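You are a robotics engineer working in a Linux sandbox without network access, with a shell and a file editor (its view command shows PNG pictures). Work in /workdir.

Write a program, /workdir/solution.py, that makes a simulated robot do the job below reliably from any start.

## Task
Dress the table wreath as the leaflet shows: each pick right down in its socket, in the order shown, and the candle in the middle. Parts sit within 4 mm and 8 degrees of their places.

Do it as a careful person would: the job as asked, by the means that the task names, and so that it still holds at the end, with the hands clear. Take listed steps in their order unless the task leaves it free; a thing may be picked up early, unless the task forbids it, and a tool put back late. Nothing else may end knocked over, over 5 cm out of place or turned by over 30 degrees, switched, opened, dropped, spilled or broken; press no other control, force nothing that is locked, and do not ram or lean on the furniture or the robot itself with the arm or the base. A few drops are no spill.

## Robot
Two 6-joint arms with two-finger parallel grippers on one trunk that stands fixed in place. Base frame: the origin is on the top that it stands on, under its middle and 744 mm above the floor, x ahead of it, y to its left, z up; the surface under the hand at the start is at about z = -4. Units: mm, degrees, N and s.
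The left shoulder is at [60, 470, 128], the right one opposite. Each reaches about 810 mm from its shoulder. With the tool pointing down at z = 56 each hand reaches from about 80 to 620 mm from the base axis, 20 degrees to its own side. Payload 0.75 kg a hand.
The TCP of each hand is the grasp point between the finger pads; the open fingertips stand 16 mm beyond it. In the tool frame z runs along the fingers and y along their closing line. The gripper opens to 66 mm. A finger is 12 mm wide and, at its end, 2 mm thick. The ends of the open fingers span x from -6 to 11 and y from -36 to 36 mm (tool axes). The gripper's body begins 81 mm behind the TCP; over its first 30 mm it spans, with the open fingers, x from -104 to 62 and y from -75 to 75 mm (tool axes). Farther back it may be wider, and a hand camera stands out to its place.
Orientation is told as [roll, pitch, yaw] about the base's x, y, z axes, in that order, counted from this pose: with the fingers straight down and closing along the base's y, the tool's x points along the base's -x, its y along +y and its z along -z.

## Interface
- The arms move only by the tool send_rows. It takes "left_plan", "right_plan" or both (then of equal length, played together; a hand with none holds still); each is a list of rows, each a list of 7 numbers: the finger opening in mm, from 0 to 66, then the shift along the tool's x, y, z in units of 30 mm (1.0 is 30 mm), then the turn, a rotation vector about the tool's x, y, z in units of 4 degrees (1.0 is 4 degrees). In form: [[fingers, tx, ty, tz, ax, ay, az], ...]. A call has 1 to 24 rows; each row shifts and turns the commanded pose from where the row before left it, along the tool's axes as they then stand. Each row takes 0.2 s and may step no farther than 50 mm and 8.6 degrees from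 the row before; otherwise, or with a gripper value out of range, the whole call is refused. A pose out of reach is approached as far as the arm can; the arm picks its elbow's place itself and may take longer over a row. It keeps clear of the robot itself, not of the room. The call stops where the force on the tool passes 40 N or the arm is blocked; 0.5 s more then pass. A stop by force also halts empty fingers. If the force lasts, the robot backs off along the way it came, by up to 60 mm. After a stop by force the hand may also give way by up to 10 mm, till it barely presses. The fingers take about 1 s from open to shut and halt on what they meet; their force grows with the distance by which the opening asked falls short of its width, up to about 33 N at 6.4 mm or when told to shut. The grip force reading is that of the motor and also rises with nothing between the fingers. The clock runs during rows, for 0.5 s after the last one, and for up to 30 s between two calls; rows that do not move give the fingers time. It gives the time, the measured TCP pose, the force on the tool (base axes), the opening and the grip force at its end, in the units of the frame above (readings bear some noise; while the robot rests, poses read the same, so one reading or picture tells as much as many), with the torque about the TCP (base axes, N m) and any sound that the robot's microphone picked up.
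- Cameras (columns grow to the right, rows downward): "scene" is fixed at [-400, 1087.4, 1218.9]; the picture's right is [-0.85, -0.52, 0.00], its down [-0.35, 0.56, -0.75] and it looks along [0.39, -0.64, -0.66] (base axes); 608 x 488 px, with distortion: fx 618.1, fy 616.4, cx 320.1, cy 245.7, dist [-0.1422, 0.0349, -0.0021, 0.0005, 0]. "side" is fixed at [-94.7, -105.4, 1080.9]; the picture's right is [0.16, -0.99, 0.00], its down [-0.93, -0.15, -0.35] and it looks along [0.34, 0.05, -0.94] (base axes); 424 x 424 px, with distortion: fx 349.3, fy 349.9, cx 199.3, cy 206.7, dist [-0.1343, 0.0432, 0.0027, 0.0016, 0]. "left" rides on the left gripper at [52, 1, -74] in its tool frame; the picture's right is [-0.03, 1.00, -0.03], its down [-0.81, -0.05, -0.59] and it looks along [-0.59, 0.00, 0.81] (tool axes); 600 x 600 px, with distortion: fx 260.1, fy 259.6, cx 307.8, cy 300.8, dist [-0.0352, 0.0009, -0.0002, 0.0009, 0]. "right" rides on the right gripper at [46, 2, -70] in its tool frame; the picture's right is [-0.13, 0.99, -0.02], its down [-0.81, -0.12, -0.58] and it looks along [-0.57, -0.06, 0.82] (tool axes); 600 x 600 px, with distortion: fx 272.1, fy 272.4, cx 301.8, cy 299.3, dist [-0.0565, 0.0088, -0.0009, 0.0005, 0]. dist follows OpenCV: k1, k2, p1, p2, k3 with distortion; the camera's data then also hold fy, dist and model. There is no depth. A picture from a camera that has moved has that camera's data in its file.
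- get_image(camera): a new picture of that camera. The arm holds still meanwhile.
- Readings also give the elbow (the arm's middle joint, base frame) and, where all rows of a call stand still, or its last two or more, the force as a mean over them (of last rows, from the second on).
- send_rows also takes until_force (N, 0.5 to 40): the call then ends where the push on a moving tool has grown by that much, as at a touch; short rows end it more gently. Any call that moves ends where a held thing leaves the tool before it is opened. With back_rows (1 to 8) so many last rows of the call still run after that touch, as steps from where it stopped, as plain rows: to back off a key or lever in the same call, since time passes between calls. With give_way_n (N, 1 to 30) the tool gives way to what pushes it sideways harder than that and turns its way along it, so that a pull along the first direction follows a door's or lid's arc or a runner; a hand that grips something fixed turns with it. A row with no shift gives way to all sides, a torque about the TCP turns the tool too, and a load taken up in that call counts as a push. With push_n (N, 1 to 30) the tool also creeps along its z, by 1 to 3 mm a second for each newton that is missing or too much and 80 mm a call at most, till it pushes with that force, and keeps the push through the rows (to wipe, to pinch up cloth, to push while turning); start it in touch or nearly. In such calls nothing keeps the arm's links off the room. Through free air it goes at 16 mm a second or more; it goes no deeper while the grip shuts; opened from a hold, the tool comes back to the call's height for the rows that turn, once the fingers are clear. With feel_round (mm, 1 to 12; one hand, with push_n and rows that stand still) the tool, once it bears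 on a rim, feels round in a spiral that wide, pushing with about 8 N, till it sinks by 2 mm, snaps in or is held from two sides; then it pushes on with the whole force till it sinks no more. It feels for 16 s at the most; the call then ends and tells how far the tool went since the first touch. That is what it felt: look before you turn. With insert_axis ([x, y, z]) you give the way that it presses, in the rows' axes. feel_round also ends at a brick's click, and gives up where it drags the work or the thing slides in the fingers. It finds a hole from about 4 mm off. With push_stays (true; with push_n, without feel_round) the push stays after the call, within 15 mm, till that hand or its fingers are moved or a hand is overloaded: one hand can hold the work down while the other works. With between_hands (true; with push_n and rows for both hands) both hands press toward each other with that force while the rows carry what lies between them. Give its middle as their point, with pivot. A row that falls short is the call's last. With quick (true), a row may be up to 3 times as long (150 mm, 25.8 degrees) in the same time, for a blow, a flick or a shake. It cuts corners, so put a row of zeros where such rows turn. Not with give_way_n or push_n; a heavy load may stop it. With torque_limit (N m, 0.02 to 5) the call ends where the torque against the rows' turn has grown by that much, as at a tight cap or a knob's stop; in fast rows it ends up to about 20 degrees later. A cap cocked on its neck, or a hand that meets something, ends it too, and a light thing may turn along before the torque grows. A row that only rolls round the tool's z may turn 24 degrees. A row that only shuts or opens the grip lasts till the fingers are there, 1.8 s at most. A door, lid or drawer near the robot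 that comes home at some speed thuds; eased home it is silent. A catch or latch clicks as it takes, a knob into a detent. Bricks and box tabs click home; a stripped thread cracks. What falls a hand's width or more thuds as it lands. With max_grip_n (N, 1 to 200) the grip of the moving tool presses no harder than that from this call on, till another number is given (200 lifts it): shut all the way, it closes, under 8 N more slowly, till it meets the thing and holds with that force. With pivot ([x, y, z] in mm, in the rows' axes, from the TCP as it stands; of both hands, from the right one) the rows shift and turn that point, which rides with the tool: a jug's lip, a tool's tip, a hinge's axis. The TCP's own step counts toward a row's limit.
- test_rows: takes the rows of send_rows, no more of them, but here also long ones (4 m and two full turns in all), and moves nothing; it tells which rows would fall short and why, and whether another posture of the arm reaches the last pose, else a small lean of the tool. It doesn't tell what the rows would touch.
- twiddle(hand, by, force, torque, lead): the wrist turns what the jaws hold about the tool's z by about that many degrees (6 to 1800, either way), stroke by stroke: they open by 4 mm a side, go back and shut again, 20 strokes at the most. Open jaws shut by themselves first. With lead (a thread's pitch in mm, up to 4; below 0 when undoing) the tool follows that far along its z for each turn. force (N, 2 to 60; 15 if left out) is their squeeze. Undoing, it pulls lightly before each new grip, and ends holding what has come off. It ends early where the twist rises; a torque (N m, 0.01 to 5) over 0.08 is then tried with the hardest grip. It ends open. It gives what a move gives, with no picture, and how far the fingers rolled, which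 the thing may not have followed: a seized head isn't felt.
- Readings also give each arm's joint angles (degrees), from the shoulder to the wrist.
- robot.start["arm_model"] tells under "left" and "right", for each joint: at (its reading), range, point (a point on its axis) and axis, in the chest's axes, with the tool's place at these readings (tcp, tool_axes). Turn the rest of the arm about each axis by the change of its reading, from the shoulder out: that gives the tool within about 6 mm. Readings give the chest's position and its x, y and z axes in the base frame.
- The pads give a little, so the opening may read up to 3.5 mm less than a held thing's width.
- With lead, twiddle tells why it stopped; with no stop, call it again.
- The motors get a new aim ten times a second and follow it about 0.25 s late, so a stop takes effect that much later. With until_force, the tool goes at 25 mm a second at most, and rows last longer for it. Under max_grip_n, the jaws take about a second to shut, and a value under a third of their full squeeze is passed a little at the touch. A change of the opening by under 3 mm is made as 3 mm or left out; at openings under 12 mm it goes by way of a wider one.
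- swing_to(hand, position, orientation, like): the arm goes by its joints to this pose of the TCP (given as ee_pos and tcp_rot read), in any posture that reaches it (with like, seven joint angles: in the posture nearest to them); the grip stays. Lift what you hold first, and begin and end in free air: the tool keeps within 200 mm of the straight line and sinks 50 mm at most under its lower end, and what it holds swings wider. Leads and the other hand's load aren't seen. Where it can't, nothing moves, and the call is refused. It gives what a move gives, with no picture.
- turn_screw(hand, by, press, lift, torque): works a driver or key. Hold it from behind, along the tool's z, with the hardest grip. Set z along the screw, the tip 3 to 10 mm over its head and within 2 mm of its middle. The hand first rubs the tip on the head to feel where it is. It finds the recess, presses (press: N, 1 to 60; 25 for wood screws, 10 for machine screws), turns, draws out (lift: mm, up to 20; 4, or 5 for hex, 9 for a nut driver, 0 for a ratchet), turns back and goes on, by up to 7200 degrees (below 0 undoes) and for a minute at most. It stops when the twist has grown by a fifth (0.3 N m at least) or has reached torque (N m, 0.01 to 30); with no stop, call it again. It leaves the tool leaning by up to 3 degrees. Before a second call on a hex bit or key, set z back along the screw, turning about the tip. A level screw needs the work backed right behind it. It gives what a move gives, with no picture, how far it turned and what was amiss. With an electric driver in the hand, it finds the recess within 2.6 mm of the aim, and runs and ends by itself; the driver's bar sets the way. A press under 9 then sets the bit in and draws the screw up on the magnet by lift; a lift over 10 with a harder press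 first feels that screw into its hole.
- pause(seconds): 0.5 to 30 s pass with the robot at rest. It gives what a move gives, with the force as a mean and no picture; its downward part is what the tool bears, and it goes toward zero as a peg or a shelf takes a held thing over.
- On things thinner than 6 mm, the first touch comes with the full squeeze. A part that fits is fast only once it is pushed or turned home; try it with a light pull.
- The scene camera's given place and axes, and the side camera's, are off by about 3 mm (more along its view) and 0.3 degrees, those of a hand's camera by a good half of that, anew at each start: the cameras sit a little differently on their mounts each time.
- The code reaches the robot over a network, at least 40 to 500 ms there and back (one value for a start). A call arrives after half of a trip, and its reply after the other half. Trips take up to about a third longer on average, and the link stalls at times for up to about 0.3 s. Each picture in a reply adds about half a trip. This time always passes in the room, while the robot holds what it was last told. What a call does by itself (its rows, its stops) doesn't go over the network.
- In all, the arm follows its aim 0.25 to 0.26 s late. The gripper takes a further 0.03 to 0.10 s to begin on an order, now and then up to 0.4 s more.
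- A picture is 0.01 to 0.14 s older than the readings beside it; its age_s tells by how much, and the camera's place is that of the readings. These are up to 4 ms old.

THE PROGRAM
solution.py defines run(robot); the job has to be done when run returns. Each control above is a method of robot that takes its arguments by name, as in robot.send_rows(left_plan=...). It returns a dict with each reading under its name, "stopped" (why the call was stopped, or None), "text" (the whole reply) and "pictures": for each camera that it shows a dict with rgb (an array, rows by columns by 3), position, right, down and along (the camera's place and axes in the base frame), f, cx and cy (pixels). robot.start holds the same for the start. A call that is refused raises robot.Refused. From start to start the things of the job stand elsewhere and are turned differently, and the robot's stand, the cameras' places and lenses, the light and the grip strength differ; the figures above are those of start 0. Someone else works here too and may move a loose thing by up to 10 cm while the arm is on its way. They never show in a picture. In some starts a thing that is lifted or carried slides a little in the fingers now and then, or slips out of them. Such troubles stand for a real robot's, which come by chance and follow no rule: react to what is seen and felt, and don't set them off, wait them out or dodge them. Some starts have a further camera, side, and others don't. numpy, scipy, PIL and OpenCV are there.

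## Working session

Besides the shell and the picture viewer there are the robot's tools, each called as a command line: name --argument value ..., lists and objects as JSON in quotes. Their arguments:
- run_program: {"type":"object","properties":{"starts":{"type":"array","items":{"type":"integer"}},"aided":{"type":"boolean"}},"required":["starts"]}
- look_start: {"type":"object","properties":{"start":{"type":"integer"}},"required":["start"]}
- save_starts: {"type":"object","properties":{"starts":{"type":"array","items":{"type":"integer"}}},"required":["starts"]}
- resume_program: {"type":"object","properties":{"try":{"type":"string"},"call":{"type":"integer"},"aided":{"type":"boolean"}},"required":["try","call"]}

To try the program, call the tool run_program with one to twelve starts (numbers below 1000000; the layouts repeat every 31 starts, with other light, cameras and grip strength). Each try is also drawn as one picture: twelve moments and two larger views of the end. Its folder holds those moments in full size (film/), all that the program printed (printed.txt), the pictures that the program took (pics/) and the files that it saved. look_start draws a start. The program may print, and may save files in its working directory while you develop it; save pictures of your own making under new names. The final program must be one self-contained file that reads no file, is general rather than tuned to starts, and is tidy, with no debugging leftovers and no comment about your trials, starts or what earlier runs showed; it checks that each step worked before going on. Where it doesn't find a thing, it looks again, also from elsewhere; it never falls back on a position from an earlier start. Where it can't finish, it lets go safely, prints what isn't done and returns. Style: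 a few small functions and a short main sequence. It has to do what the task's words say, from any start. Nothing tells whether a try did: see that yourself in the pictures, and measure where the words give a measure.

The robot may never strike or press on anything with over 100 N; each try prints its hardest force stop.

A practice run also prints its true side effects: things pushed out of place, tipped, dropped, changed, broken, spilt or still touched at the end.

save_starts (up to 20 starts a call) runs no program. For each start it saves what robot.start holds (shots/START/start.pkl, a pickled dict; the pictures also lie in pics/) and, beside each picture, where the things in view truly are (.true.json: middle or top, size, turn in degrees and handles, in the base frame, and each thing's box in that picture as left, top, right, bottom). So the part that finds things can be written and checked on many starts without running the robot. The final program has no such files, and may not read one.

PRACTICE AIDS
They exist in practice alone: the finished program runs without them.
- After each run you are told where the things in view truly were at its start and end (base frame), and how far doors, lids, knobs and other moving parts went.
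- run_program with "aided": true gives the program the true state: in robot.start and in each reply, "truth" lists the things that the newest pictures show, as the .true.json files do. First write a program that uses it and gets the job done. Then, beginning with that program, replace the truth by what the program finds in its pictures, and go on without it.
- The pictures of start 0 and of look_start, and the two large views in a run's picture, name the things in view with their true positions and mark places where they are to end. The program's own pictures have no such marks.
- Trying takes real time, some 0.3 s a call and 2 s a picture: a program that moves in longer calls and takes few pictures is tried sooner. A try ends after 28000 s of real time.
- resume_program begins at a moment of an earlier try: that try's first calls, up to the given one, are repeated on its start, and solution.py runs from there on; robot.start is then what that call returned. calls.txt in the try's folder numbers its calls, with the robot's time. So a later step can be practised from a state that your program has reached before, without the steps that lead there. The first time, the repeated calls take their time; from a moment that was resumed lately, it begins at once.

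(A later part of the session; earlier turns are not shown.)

View /workdir/dev/a.png

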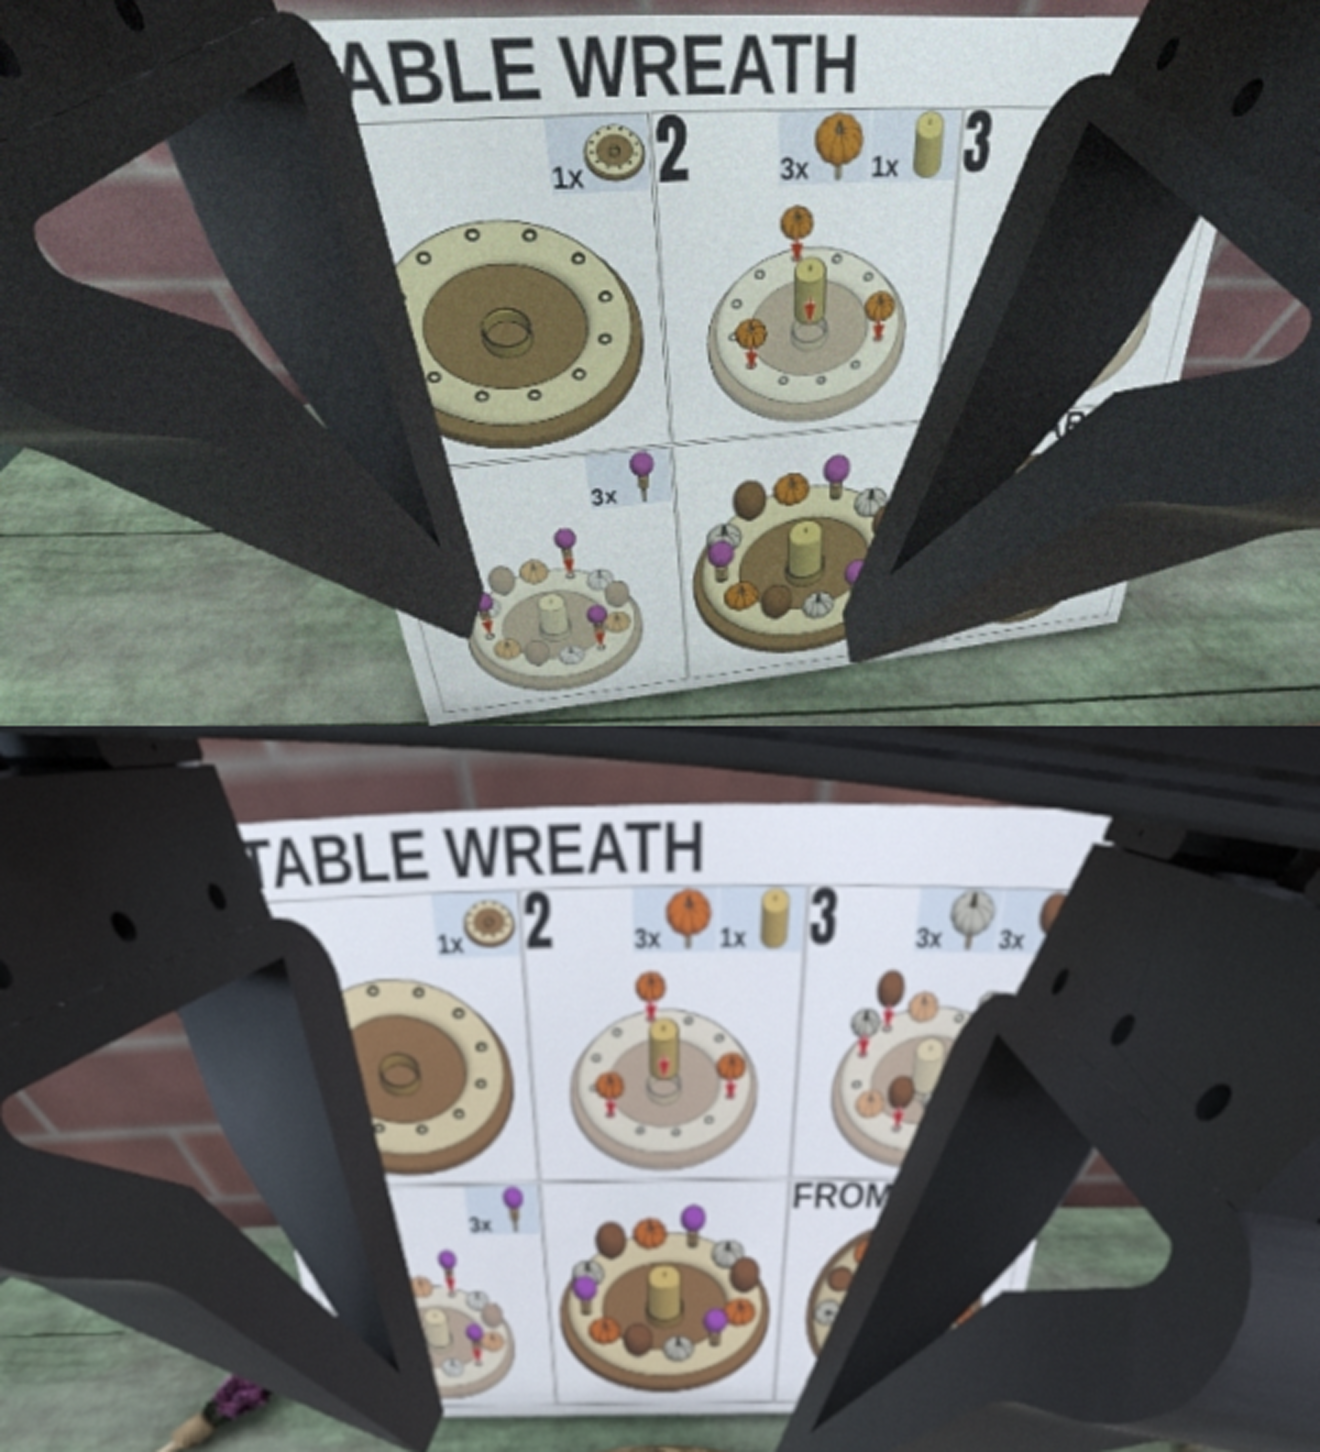

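View /workdir/dev/m_right.png

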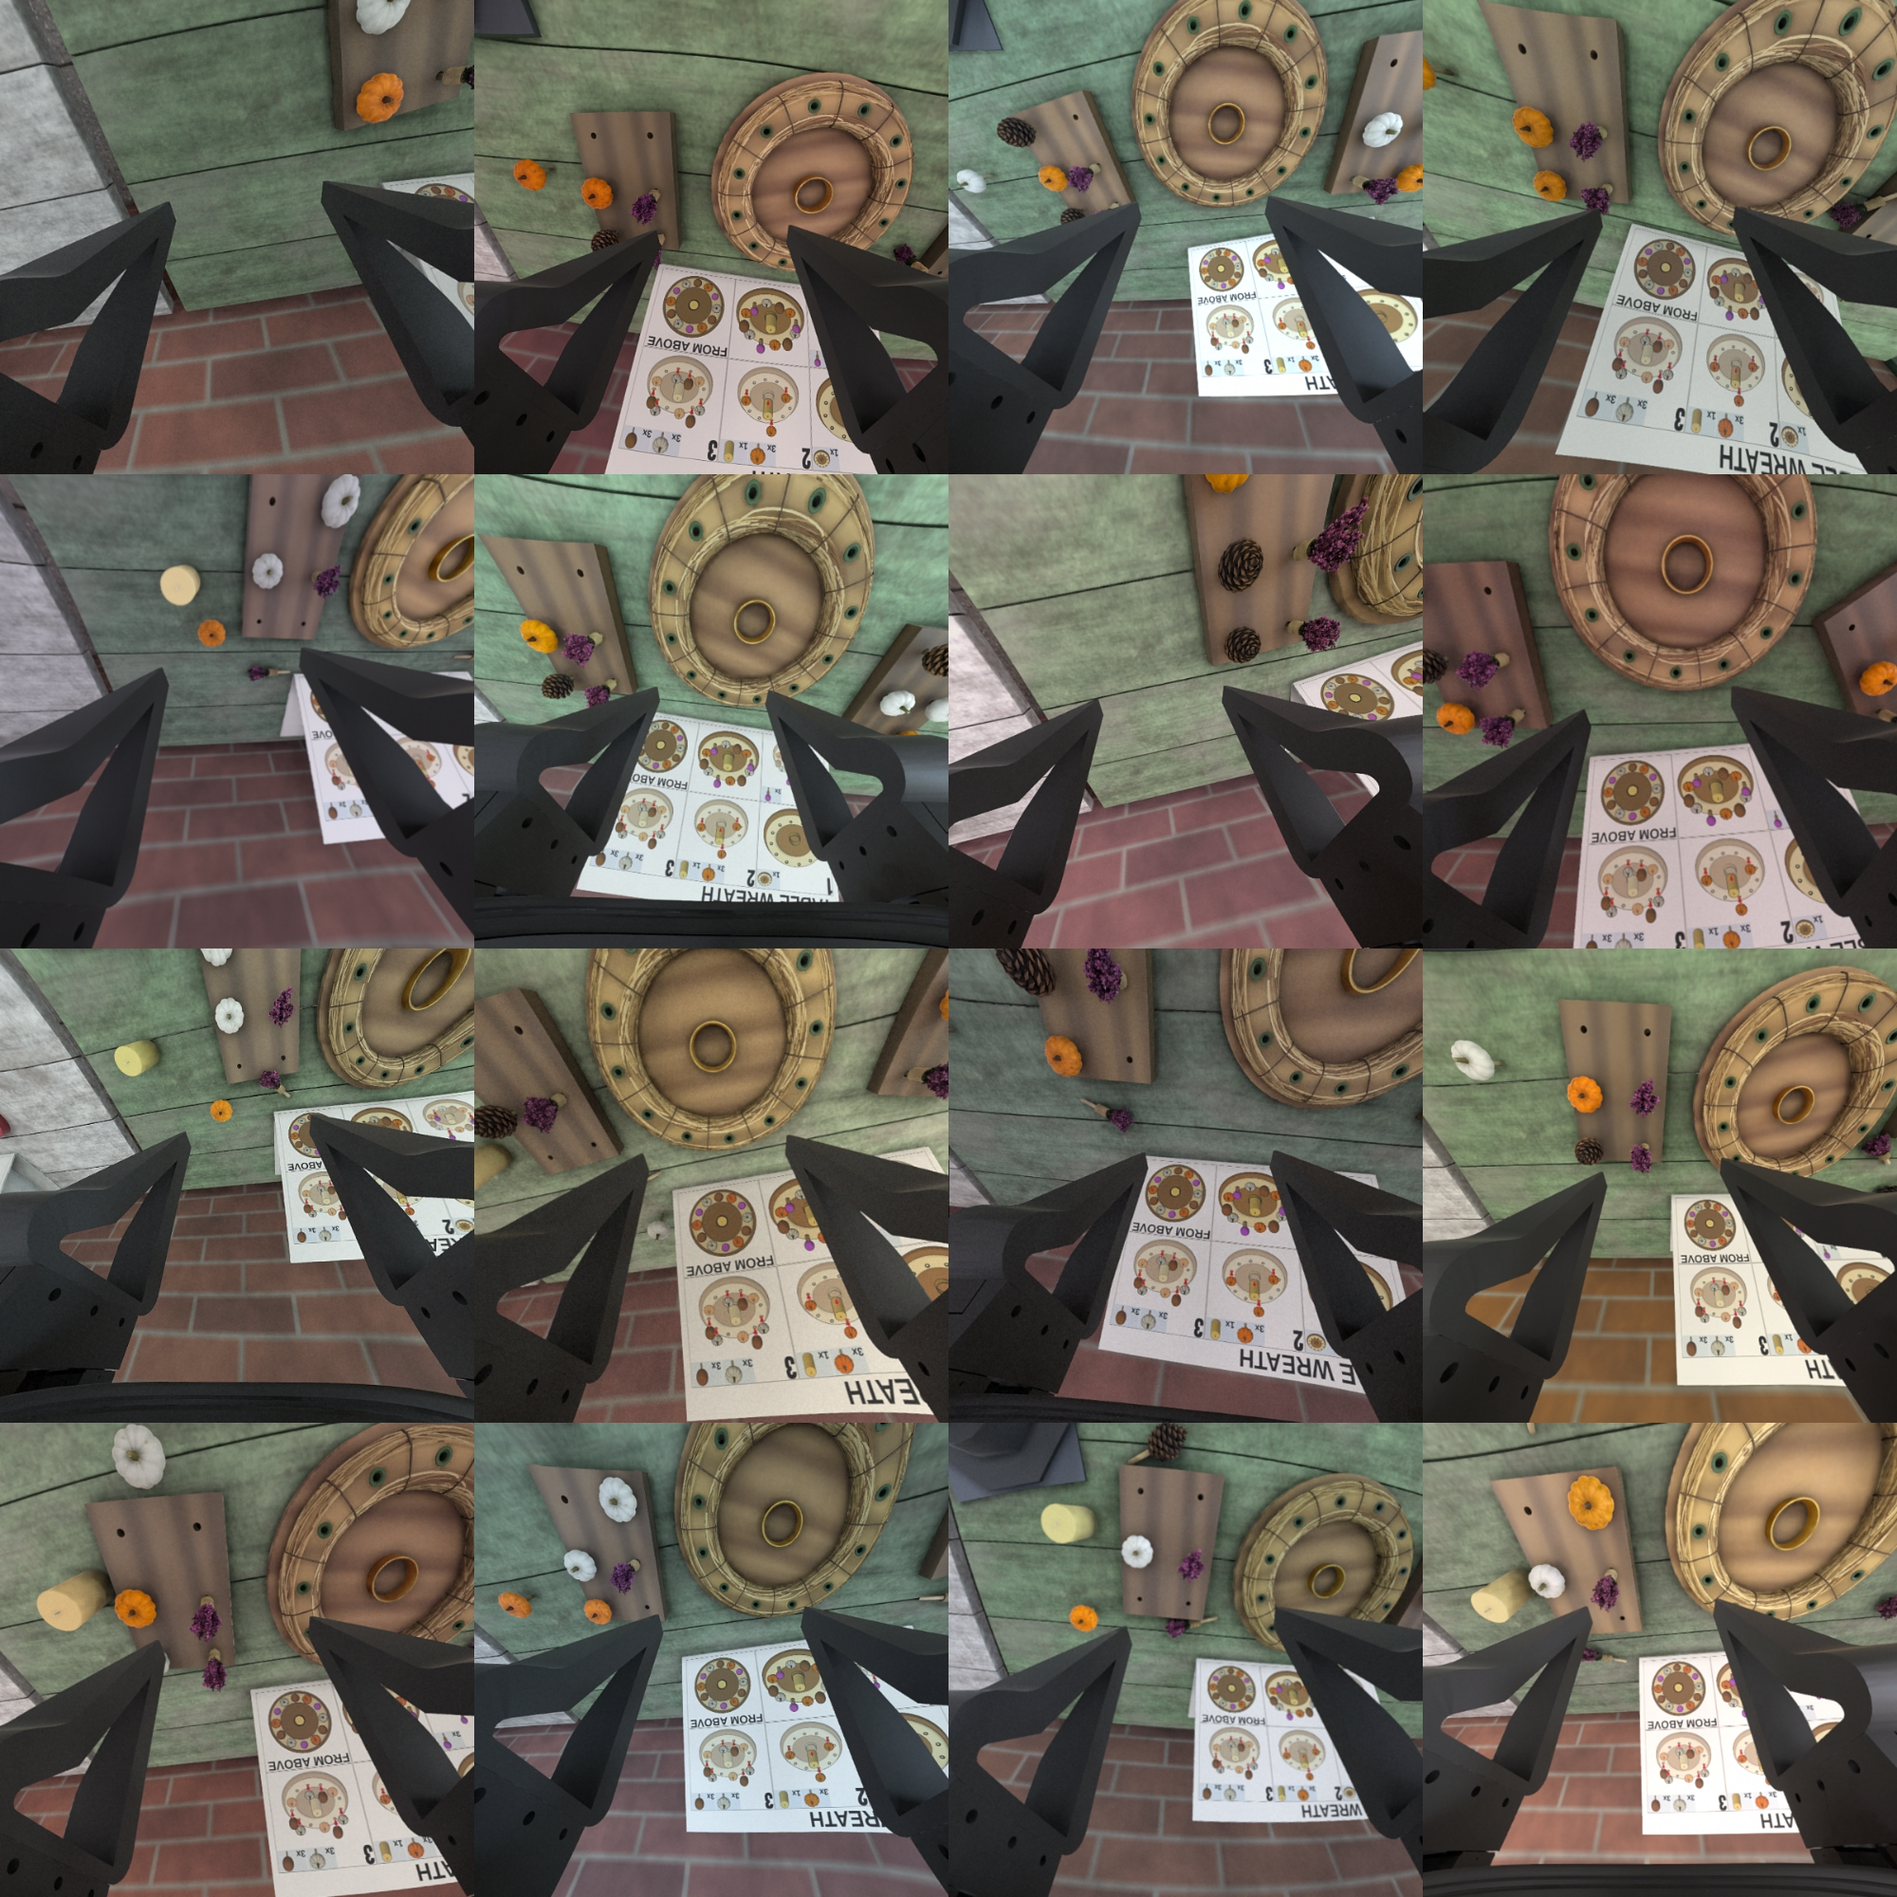

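save_starts --starts '[16,17,18,19,20,21,22,23,24,25,26,27,28,29,30,31,32,34,63,94]'

```text
shots/16: start.pkl, pics/000_scene.true.json, pics/000_right.true.json, pics/000_left.true.json, pics/000_side.true.json
shots/17: start.pkl, pics/000_scene.true.json, pics/000_right.true.json, pics/000_left.true.json, pics/000_side.true.json
shots/18: start.pkl, pics/000_scene.true.json, pics/000_right.true.json, pics/000_left.true.json, pics/000_side.true.json
shots/19: start.pkl, pics/000_scene.true.json, pics/000_right.true.json, pics/000_left.true.json, pics/000_side.true.json
shots/20: start.pkl, pics/000_scene.true.json, pics/000_right.true.json, pics/000_left.true.json, pics/000_side.true.json
shots/21: start.pkl, pics/000_scene.true.json, pics/000_right.true.json, pics/000_left.true.json, pics/000_side.true.json
shots/22: start.pkl, pics/000_scene.true.json, pics/000_right.true.json, pics/000_left.true.json, pics/000_side.true.json
shots/23: start.pkl, pics/000_scene.true.json, pics/000_right.true.json, pics/000_left.true.json, pics/000_side.true.json
shots/24: start.pkl, pics/000_scene.true.json, pics/000_right.true.json, pics/000_left.true.json, pics/000_side.true.json
shots/25: start.pkl, pics/000_scene.true.json, pics/000_right.true.json, pics/000_left.true.json, pics/000_side.true.json
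shots/26: start.pkl, pics/000_scene.true.json, pics/000_right.true.json, pics/000_left.true.json, pics/000_side.true.json
shots/27: start.pkl, pics/000_scene.true.json, pics/000_right.true.json, pics/000_left.true.json, pics/000_side.true.json
shots/28: start.pkl, pics/000_scene.true.json, pics/000_right.true.json, pics/000_left.true.json, pics/000_side.true.json
shots/29: start.pkl, pics/000_scene.true.json, pics/000_right.true.json, pics/000_left.true.json, pics/000_side.true.json
shots/30: start.pkl, pics/000_scene.true.json, pics/000_right.true.json, pics/000_left.true.json, pics/000_side.true.json
shots/31: start.pkl, pics/000_scene.true.json, pics/000_right.true.json, pics/000_left.true.json, pics/000_side.true.json
shots/32: start.pkl, pics/000_scene.true.json, pics/000_right.true.json, pics/000_left.true.json, pics/000_side.true.json
shots/34: start.pkl, pics/000_scene.true.json, pics/000_right.true.json, pics/000_left.true.json, pics/000_side.true.json
shots/63: start.pkl, pics/000_scene.true.json, pics/000_right.true.json, pics/000_left.true.json, pics/000_side.true.json
shots/94: start.pkl, pics/000_scene.true.json, pics/000_right.true.json, pics/000_left.true.json, pics/000_side.true.json
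```

```bash
cd /workdir && cat > dev/common.py <<'E'
import json,pickle,glob,os,numpy as np,cv2
from scipy.spatial.transform import Rotation as Rot
np.set_printoptions(precision=2,suppress=True,linewidth=170)
def start(i): return pickle.load(open(f'/workdir/shots/{i}/start.pkl','rb'))
def truth(i):
    out=[]
    for f in sorted(glob.glob(f'/workdir/shots/{i}/pics/*.true.json')):
        for o in json.load(open(f))['things']:
            if not any(p['name']==o['name'] and p['centre']==o['centre'] for p in out): out.append(o)
    return out
R0=np.diag([-1.,1,-1])
def toolR(rpy): return Rot.from_euler('xyz',rpy,degrees=True).as_matrix()@R0
E
cd dev && python3 -c "
from common import *
for i in list(range(16,33))+[34,63,94]:
    t=truth(i); w=[o for o in t if o['name'].startswith('straw')][0]
    s=f'{i}: D{int(w[\"size\"][0])} '
    for o in t:
        n=o['name'].split()[0][:4]
        loose = o['foot_top_z'][0]<w['foot_top_z'][0]+1.5 and n not in('stra','pick')
        if n in('stra',) or loose: s+=f\"{n}{[int(x) for x in o['centre']]}y{int(o['yaw'])}t{o['tilt']} \".replace(', ',',')
    print(s)
for i in range(31):
    s=start(i); o=f'{i} {len(s[\"pictures\"])} '
    for h in ('left','right'):
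        R=toolR(s[h+'_tcp_rot']);p=s['pictures'][h]
        a=R.T@p['along']
        o+=f\"{np.round(R.T@(p['position']-s[h+'_ee_pos'])).astype(int)} {np.degrees(np.arctan2(-a[0],a[2])):.0f} f{p['f']:.0f} | \"
    print(o)
"
python3 -c "
import cv2,numpy as np
def c(i,x,y): return cv2.resize(cv2.imread(f'/workdir/shots/{i}/pics/000_right.png')[y-60:y+60,x-60:x+60][::-1,::-1],None,fx=4,fy=4,interpolation=cv2.INTER_CUBIC)
cv2.imwrite('/workdir/dev/a.png',np.hstack([c(7,265,400),c(12,378,378)]))
"
```

```text
16: D271 stra[354,3,20]y-91t0 pump[280,-399,28]y158t0 pine[99,-101,12]y-41t76 heat[470,-254,8]y85t79 heat[497,209,8]y169t79 pump[411,-371,28]y178t0 pill[304,370,34]y38t0 leaf[621,11,121]y-103t0 
17: D280 stra[298,-49,19]y-92t0 pump[229,-401,26]y116t0 pine[47,-298,10]y10t76 gour[88,-139,28]y-10t0 heat[505,192,6]y-13t79 pill[172,284,33]y-143t0 
18: D310 stra[351,31,25]y-82t0 pump[156,230,33]y127t0 pine[147,-281,15]y14t76 gour[84,-164,35]y-159t0 heat[507,149,11]y28t78 pine[519,270,14]y99t72 pill[197,-452,41]y102t0 
19: D285 stra[301,-8,24]y-64t0 pump[305,-410,32]y168t0 pine[133,-253,16]y-98t76 heat[548,-205,11]y-116t79 heat[416,255,11]y-5t79 pump[514,-356,32]y-71t0 pine[456,314,16]y-172t76 gour[140,256,34]y46t0 pill[42,333,39]y35t0 
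20: D311 stra[339,-23,21]y-91t0 pump[601,-261,29]y-66t0 pump[96,170,29]y-72t0 gour[320,-445,31]y82t0 pill[79,336,37]y115t0 
21: D295 stra[332,-11,19]y-99t0 pump[192,-298,28]y-2t0 gour[293,355,29]y35t0 pine[517,259,11]y-9t76 pill[105,-341,35]y146t0 
22: D301 stra[346,4,21]y-71t0 pump[44,227,29]y145t0 pine[231,-379,12]y33t80 pill[409,-439,37]y136t0 leaf[627,64,133]y-87t0 
23: D274 stra[353,-5,18]y-95t0 pump[67,286,26]y-173t0 heat[413,-200,6]y-3t79 pump[383,-333,26]y-53t0 gour[151,134,27]y-63t0 pill[192,-389,32]y133t0 
24: D300 stra[312,113,22]y-64t0 pump[52,330,30]y-145t0 pine[147,-278,13]y132t76 gour[51,174,32]y-22t0 gour[298,-345,32]y135t0 pill[231,-116,37]y52t0 
25: D279 stra[396,28,17]y-86t0 pump[157,236,25]y-178t0 pine[178,-235,9]y-162t76 pine[502,333,9]y-2t76 gour[68,326,26]y-29t0 pill[463,-451,32]y-83t0 
26: D279 stra[328,-96,23]y-101t0 pump[202,-394,31]y176t0 gour[411,323,32]y-86t0 heat[518,187,11]y-6t79 pine[551,268,15]y-79t76 pill[91,-273,38]y16t0 
27: D303 stra[348,6,19]y-83t0 pine[239,-258,35]y-125t69 heat[453,-258,26]y-83t67 gour[117,-66,29]y73t0 heat[512,195,5]y12t79 pump[506,-333,21]y-79t141 gour[236,322,29]y42t0 pill[315,-376,35]y131t0 
28: D275 stra[387,83,17]y-85t0 pump[137,338,24]y-144t0 heat[516,-134,4]y18t79 gour[243,-247,26]y84t0 pump[527,-233,24]y76t0 gour[201,263,26]y72t0 pill[181,-362,31]y-172t0 
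29: D273 stra[300,-45,22]y-107t0 pump[60,201,29]y-41t0 heat[445,-247,9]y-13t79 heat[485,149,9]y120t79 pump[298,-339,29]y-124t0 pill[239,-444,36]y-175t0 
30: D275 stra[271,-55,23]y-108t0 pump[191,-500,31]y-164t0 pine[88,-271,15]y-129t76 gour[78,-91,32]y-14t0 heat[397,148,11]y163t79 pill[379,370,38]y-110t0 
31: D285 stra[266,-15,21]y-73t0 pump[65,307,28]y-102t0 pine[217,-506,11]y36t72 gour[98,-248,30]y68t0 pine[497,256,12]y84t76 gour[153,-367,30]y40t0 pill[16,122,35]y-132t0 leaf[583,-60,122]y-91t0 
32: D280 stra[351,-18,15]y-75t0 pump[324,-414,23]y175t0 pine[67,-265,6]y97t76 gour[212,301,24]y-175t0 heat[454,178,37]y-172t180 gour[303,267,24]y-79t0 pill[123,-119,29]y-65t0 
34: D283 stra[321,-18,24]y-105t0 pump[264,-425,32]y79t0 pine[113,-273,15]y45t76 gour[278,416,33]y-109t0 heat[386,158,24]y-168t99 pine[582,258,15]y-91t76 pill[157,-171,39]y109t0 
63: D280 stra[351,-18,15]y-75t0 pump[324,-414,23]y175t0 pine[67,-265,6]y97t76 gour[212,301,24]y-175t0 heat[454,178,37]y-172t180 gour[303,267,24]y-79t0 pill[123,-119,29]y-65t0 
94: D280 stra[351,-18,15]y-75t0 pump[324,-414,23]y175t0 pine[67,-265,6]y97t76 gour[212,301,24]y-175t0 heat[454,178,37]y-172t180 gour[303,267,24]y-79t0 pill[123,-119,29]y-65t0 
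0 4 [ 53   2 -75] 36 f260 | [ 45   1 -69] 35 f272 | 
1 4 [ 52  -2 -75] 38 f213 | [ 53   8 -73] 30 f253 | 
2 4 [ 51   3 -76] 35 f222 | [ 47   5 -71] 34 f229 | 
3 4 [ 53   3 -75] 39 f270 | [ 42   1 -69] 30 f239 | 
4 4 [ 55  -4 -76] 32 f232 | [ 48   0 -70] 39 f248 | 
5 4 [ 50   0 -74] 32 f266 | [ 54   2 -75] 34 f222 | 
6 4 [ 55   1 -73] 36 f258 | [ 52   1 -74] 35 f240 | 
7 4 [ 50  -3 -75] 38 f364 | [ 53   6 -72] 32 f290 | 
8 4 [ 49  -7 -74] 38 f233 | [ 49   1 -74] 39 f232 | 
9 4 [ 48  -4 -72] 36 f272 | [ 53   1 -72] 36 f276 | 
10 4 [ 52  -3 -72] 33 f249 | [ 55  -1 -74] 37 f252 | 
11 4 [ 51   0 -70] 39 f289 | [ 52   0 -71] 32 f222 | 
12 4 [ 47  -5 -71] 38 f274 | [ 52  -1 -73] 37 f290 | 
13 4 [ 46  -3 -72] 37 f288 | [ 44   1 -72] 37 f262 | 
14 4 [ 50  -1 -73] 31 f288 | [ 46   0 -74] 32 f279 | 
15 4 [ 47  -2 -71] 33 f276 | [ 54   9 -73] 39 f242 | 
16 4 [ 43  -4 -70] 38 f224 | [ 43  -1 -70] 37 f246 | 
17 4 [ 45  -6 -73] 38 f253 | [ 51   7 -74] 36 f262 | 
18 4 [ 49   1 -73] 36 f229 | [ 52   9 -70] 38 f244 | 
19 4 [ 52  -5 -71] 39 f274 | [ 52   9 -70] 32 f310 | 
20 4 [ 47  -7 -71] 37 f240 | [ 54  -2 -73] 37 f246 | 
21 4 [ 48  -6 -71] 37 f235 | [ 49  -1 -69] 34 f250 | 
22 4 [ 51  -1 -70] 32 f223 | [ 46   7 -74] 34 f241 | 
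23 4 [ 47  -6 -72] 33 f248 | [ 54   7 -75] 40 f275 | 
24 4 [ 47  -6 -73] 31 f268 | [ 50  -3 -73] 37 f249 | 
25 4 [ 45   0 -74] 37 f266 | [ 51  -1 -74] 34 f264 | 
26 4 [ 50   1 -76] 37 f314 | [ 44   4 -69] 39 f246 | 
27 4 [ 47   1 -76] 32 f245 | [ 45   6 -70] 35 f235 | 
28 4 [ 55   0 -74] 40 f295 | [ 45   8 -70] 32 f290 | 
29 4 [ 44  -3 -71] 32 f219 | [ 51   5 -73] 32 f291 | 
30 4 [ 51  -6 -73] 35 f242 | [ 48   6 -73] 31 f248 | 
```

View /workdir/dev/a.png

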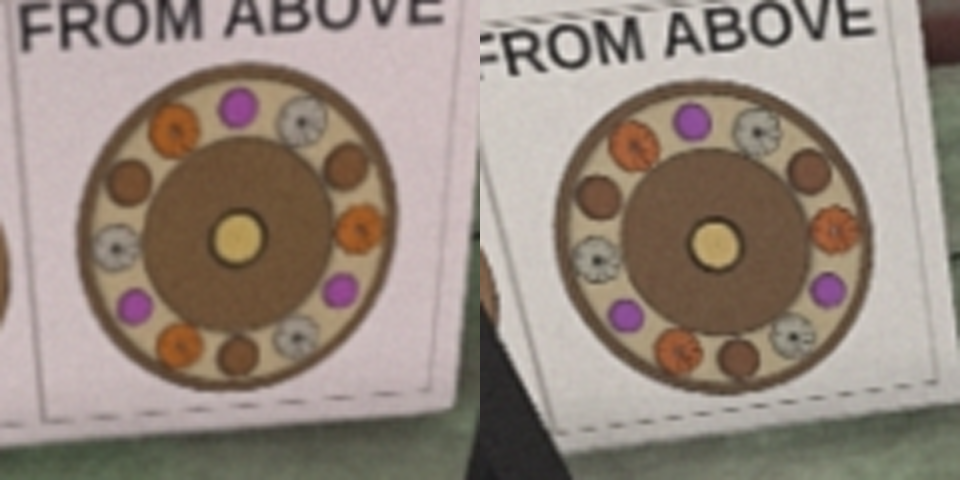

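```bash
cd /workdir && cat > dev/probe_lib.py <<'E'
import pickle, time, numpy as np, cv2
from scipy.spatial.transform import Rotation as Rot
np.set_printoptions(precision=1,suppress=True,linewidth=170)
R0=np.diag([-1.,1,-1])
def toolR(rpy): return Rot.from_euler('xyz',rpy,degrees=True).as_matrix()@R0
def rpyof(R): return Rot.from_matrix(R@R0).as_euler('xyz',degrees=True)
LOG=[]
class H:
    def __init__(s,robot,n):
        s.r=robot;s.n=n;s.take(robot.start);s.cp=s.p.copy();s.cR=s.R.copy();s.g=66
    def take(s,o):
        s.o=o;s.p=np.array(o[s.n+'_ee_pos']);s.R=toolR(o[s.n+'_tcp_rot'])
    def go(s,p,R,step=25,still=0,tag='',**kw):
        p=np.array(p,float)
        rv=Rot.from_matrix(s.cR.T@R).as_rotvec()
        n=max(1,int(np.ceil(max(np.linalg.norm(p-s.cp)/step,np.degrees(np.linalg.norm(rv))/7))))
        d=(p-s.cp)/n;rows=[]
        for i in range(n):
            rows.append([s.g,*(s.cR.T@d/30),*(np.degrees(rv)/n/4)]);s.cR=s.cR@Rot.from_rotvec(rv/n).as_matrix()
        s.cp=p
        rows+=[[s.g,0,0,0,0,0,0]]*still
        rows=[[float(x) for x in r] for r in rows]
        for i in range(0,len(rows),24):
            s.take(s.r.send_rows(**{s.n+'_plan':rows[i:i+24]},**kw))
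        s.show(tag)
    def show(s,tag=''):
        o=s.o
        print(tag,s.n,'t',o['t'],'cmd',s.cp,'err',s.p-s.cp,np.degrees(Rot.from_matrix(s.R@s.cR.T).as_rotvec()),'F',o[s.n+'_contact_force'],'op',o[s.n+'_opening'],o[s.n+'_finger_force'],o['stopped'],list(o.get('pictures',{})))
    def pic(s,tag='',cam=None):
        o=s.r.get_image(camera=cam or s.n);LOG.append((tag,cam or s.n,o,s.o));return o
def save(): pickle.dump(LOG,open('log.pkl','wb'))
E
cat dev/probe_lib.py > solution.py; cat >> solution.py <<'E'
def run(robot):
    L=H(robot,'left');R=H(robot,'right')
    o=L.pic('start');print(o['text']);print(o.keys())
    L.go(L.cp,L.cR);print(L.o['text']);print(L.o.keys())
    L.go(L.cp,L.cR)
    for h,sg in ((L,1),(R,-1)):
        for p,r in [((290,0,220),(0,30,0)),((260,60,200),(0,20,-60)),((260,100,250),(0,0,-60)),((220,200,200),(0,-20,-60)),((200,200,170),(0,-35,-60)),((260,60,200),(0,0,-120)),((330,30,200),(0,0,-170)),((260,60,200),(0,0,-60)),((200,-30,180),(0,0,30)),((260,-50,170),(0,0,80)),((250,30,140),(0,0,0))]:
            h.go((p[0],p[1]*sg,p[2]),toolR((r[0],r[1],r[2]*sg)));h.pic('cal')
        for d in [(1,0,0)]*4+[(-1,0,0)]*4+[(0,1,0)]*4+[(0,-1,0)]*4+[(0,0,2)]*4+[(0,0,-2)]*4:
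            h.go(h.cp+2*np.array(d),h.cR,tag='small')
        h.go((300,330*sg,230),toolR((0,0,0)));h.pic('park')
    L.pic('x','scene');L.pic('x','side')
    save()
E
```

```text
(no output)
```

run_program --starts '[0]' --aided true

```text
start 0: the program ran to its end; ended at 100 s after 101 calls; force stops 0; side effects: none; picture: runs/003_start0/film.png
truly, at the start (base frame, mm): straw wreath middle [266.0, -15.0, 21.0], turned -73.0 degrees; pumpkin pick middle [65.0, 307.0, 28.0], turned -102.0 degrees; pine cone pick middle [217.0, -506.0, 11.0], turned 36.0 degrees; gourd pick middle [301.0, -328.0, 34.0], turned -89.0 degrees; heather pick middle [361.0, -236.0, 47.0], turned 64.0 degrees; pumpkin pick middle [265.0, 207.0, 32.0], turned -61.0 degrees; pine cone pick middle [256.0, 286.0, 41.0], turned -13.0 degrees; gourd pick middle [98.0, -248.0, 30.0], turned 68.0 degrees; heather pick middle [337.0, 214.0, 47.0], turned -163.0 degrees; pumpkin pick middle [374.0, -316.0, 32.0], turned -54.0 degrees; pine cone pick middle [497.0, 256.0, 12.0], turned 84.0 degrees; gourd pick middle [153.0, -367.0, 30.0], turned 40.0 degrees; heather pick middle [289.0, -248.0, 47.0], turned 0.0 degrees; pillar candle middle [16.0, 122.0, 35.0], turned -132.0 degrees; pick holder middle [294.0, -290.0, 9.0], turned -80.0 degrees; pick holder middle [260.0, 246.0, 9.0], turned -83.0 degrees
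truly, at the end (base frame, mm): straw wreath middle [266.0, -15.0, 21.0], turned -73.0 degrees; pumpkin pick middle [65.0, 307.0, 28.0], turned -102.0 degrees; pine cone pick middle [217.0, -506.0, 11.0], turned 36.0 degrees; gourd pick middle [301.0, -328.0, 34.0], turned -89.0 degrees; heather pick middle [361.0, -236.0, 47.0], turned 64.0 degrees; pumpkin pick middle [265.0, 207.0, 32.0], turned -61.0 degrees; pine cone pick middle [256.0, 286.0, 41.0], turned -13.0 degrees; gourd pick middle [98.0, -248.0, 30.0], turned 68.0 degrees; heather pick middle [337.0, 214.0, 47.0], turned -163.0 degrees; pumpkin pick middle [374.0, -316.0, 32.0], turned -54.0 degrees; pine cone pick middle [497.0, 256.0, 12.0], turned 84.0 degrees; gourd pick middle [153.0, -367.0, 30.0], turned 40.0 degrees; heather pick middle [289.0, -248.0, 47.0], turned 0.0 degrees; pillar candle middle [16.0, 122.0, 35.0], turned -132.0 degrees; pick holder middle [294.0, -290.0, 9.0], turned -80.0 degrees; pick holder middle [260.0, 246.0, 9.0], turned -83.0 degrees
d [256. -30. 140.] err [ 11.1 -37.8 -16.7] [-1.7 -2.4  0.1] F [2.4, 2.1, -1.5] op 66.1 0.1 None []
small right t 82.3 cmd [254. -30. 140.] err [ 11.9 -37.  -16.7] [-1.6 -2.4  0.1] F [3.9, 7.9, 0.1] op 66.1 0.1 None []
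small right t 83.1 cmd [252. -30. 140.] err [ 12.6 -36.6 -16.8] [-1.6 -2.4  0.1] F [5.2, 7.0, -0.3] op 66.1 0.0 None []
small right t 83.9 cmd [250. -30. 140.] err [ 12.8 -36.6 -17.2] [-1.7 -2.4  0.1] F [5.7, 9.3, 1.0] op 66.1 0.1 None []
small right t 84.6 cmd [250. -28. 140.] err [ 12.6 -38.5 -17.2] [-1.7 -2.4  0.1] F [1.6, 2.2, -2.2] op 66.1 0.0 None []
small right t 85.4 cmd [250. -26. 140.] err [ 12.  -40.2 -17.4] [-1.7 -2.4  0.1] F [-1.7, -3.4, -2.9] op 66.1 0.0 None []
small right t 86.1 cmd [250. -24. 140.] err [ 11.7 -39.5 -14.5] [-1.3 -2.6  0.1] F [-2.4, -6.0, -3.1] op 66.1 0.1 None []
small right t 86.9 cmd [250. -22. 140.] err [ 10.9 -40.  -12.6] [-1.1 -2.7  0.1] F [-1.7, -6.3, -3.7] op 66.1 0.2 None []
small right t 87.7 cmd [250. -24. 140.] err [ 10.8 -37.9 -12.6] [-1.1 -2.7  0.1] F [0.4, 0.7, -0.8] op 66.1 0.0 None []
small right t 88.4 cmd [250. -26. 140.] err [ 10.8 -36.  -12.6] [-1.1 -2.7  0.1] F [3.6, 6.7, 0.9] op 66.1 0.1 None []
small right t 89.2 cmd [250. -28. 140.] err [ 10.  -35.3 -14.4] [-1.5 -2.5  0.1] F [4.2, 7.5, 2.0] op 66.1 0.1 None []
small right t 90.0 cmd [250. -30. 140.] err [  9.8 -35.3 -17.3] [-1.7 -2.4  0.1] F [3.9, 10.1, 2.1] op 66.1 0.1 None []
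small right t 90.7 cmd [250. -30. 144.] err [  9.8 -35.9 -20.4] [-1.8 -2.4  0.1] F [1.6, 4.4, -2.8] op 66.1 0.0 None []
small right t 91.5 cmd [250. -30. 148.] err [  8.9 -37.6 -21.6] [-2.3 -2.2  0.1] F [-0.9, -1.4, -5.3] op 66.1 0.1 None []
small right t 92.2 cmd [250. -30. 152.] err [  9.5 -37.1 -21.9] [-2.3 -2.2  0.1] F [-1.3, -1.6, -4.8] op 66.1 0.0 None []
small right t 93.1 cmd [250. -30. 156.] err [  9.3 -37.4 -21.7] [-2.3 -2.2  0.1] F [-0.2, -1.9, -4.5] op 66.1 0.0 None []
small right t 93.9 cmd [250. -30. 152.] err [  9.7 -36.5 -16.7] [-2.1 -2.3  0.1] F [2.4, 5.2, 0.1] op 66.1 0.1 None []
small right t 94.6 cmd [250. -30. 148.] err [ 10.4 -34.8 -13.3] [-1.5 -2.5  0.1] F [3.7, 8.4, 2.2] op 66.1 0.1 None []
small right t 95.4 cmd [250. -30. 144.] err [ 10.1 -35.5 -13.3] [-1.5 -2.5  0.2] F [3.1, 8.7, 1.6] op 66.1 0.1 None []
small right t 96.2 cmd [250. -30. 140.] err [ 10.2 -35.9 -12. ] [-1.4 -2.6  0.2] F [3.3, 7.9, 2.0] op 66.1 0.0 None []
 right t 99.3 cmd [ 300. -330.  230.] err [  2.9 -33.6  -4.6] [-0.2 -2.5  0.1] F [4.4, 2.5, 2.3] op 66.1 0.1 None []
```

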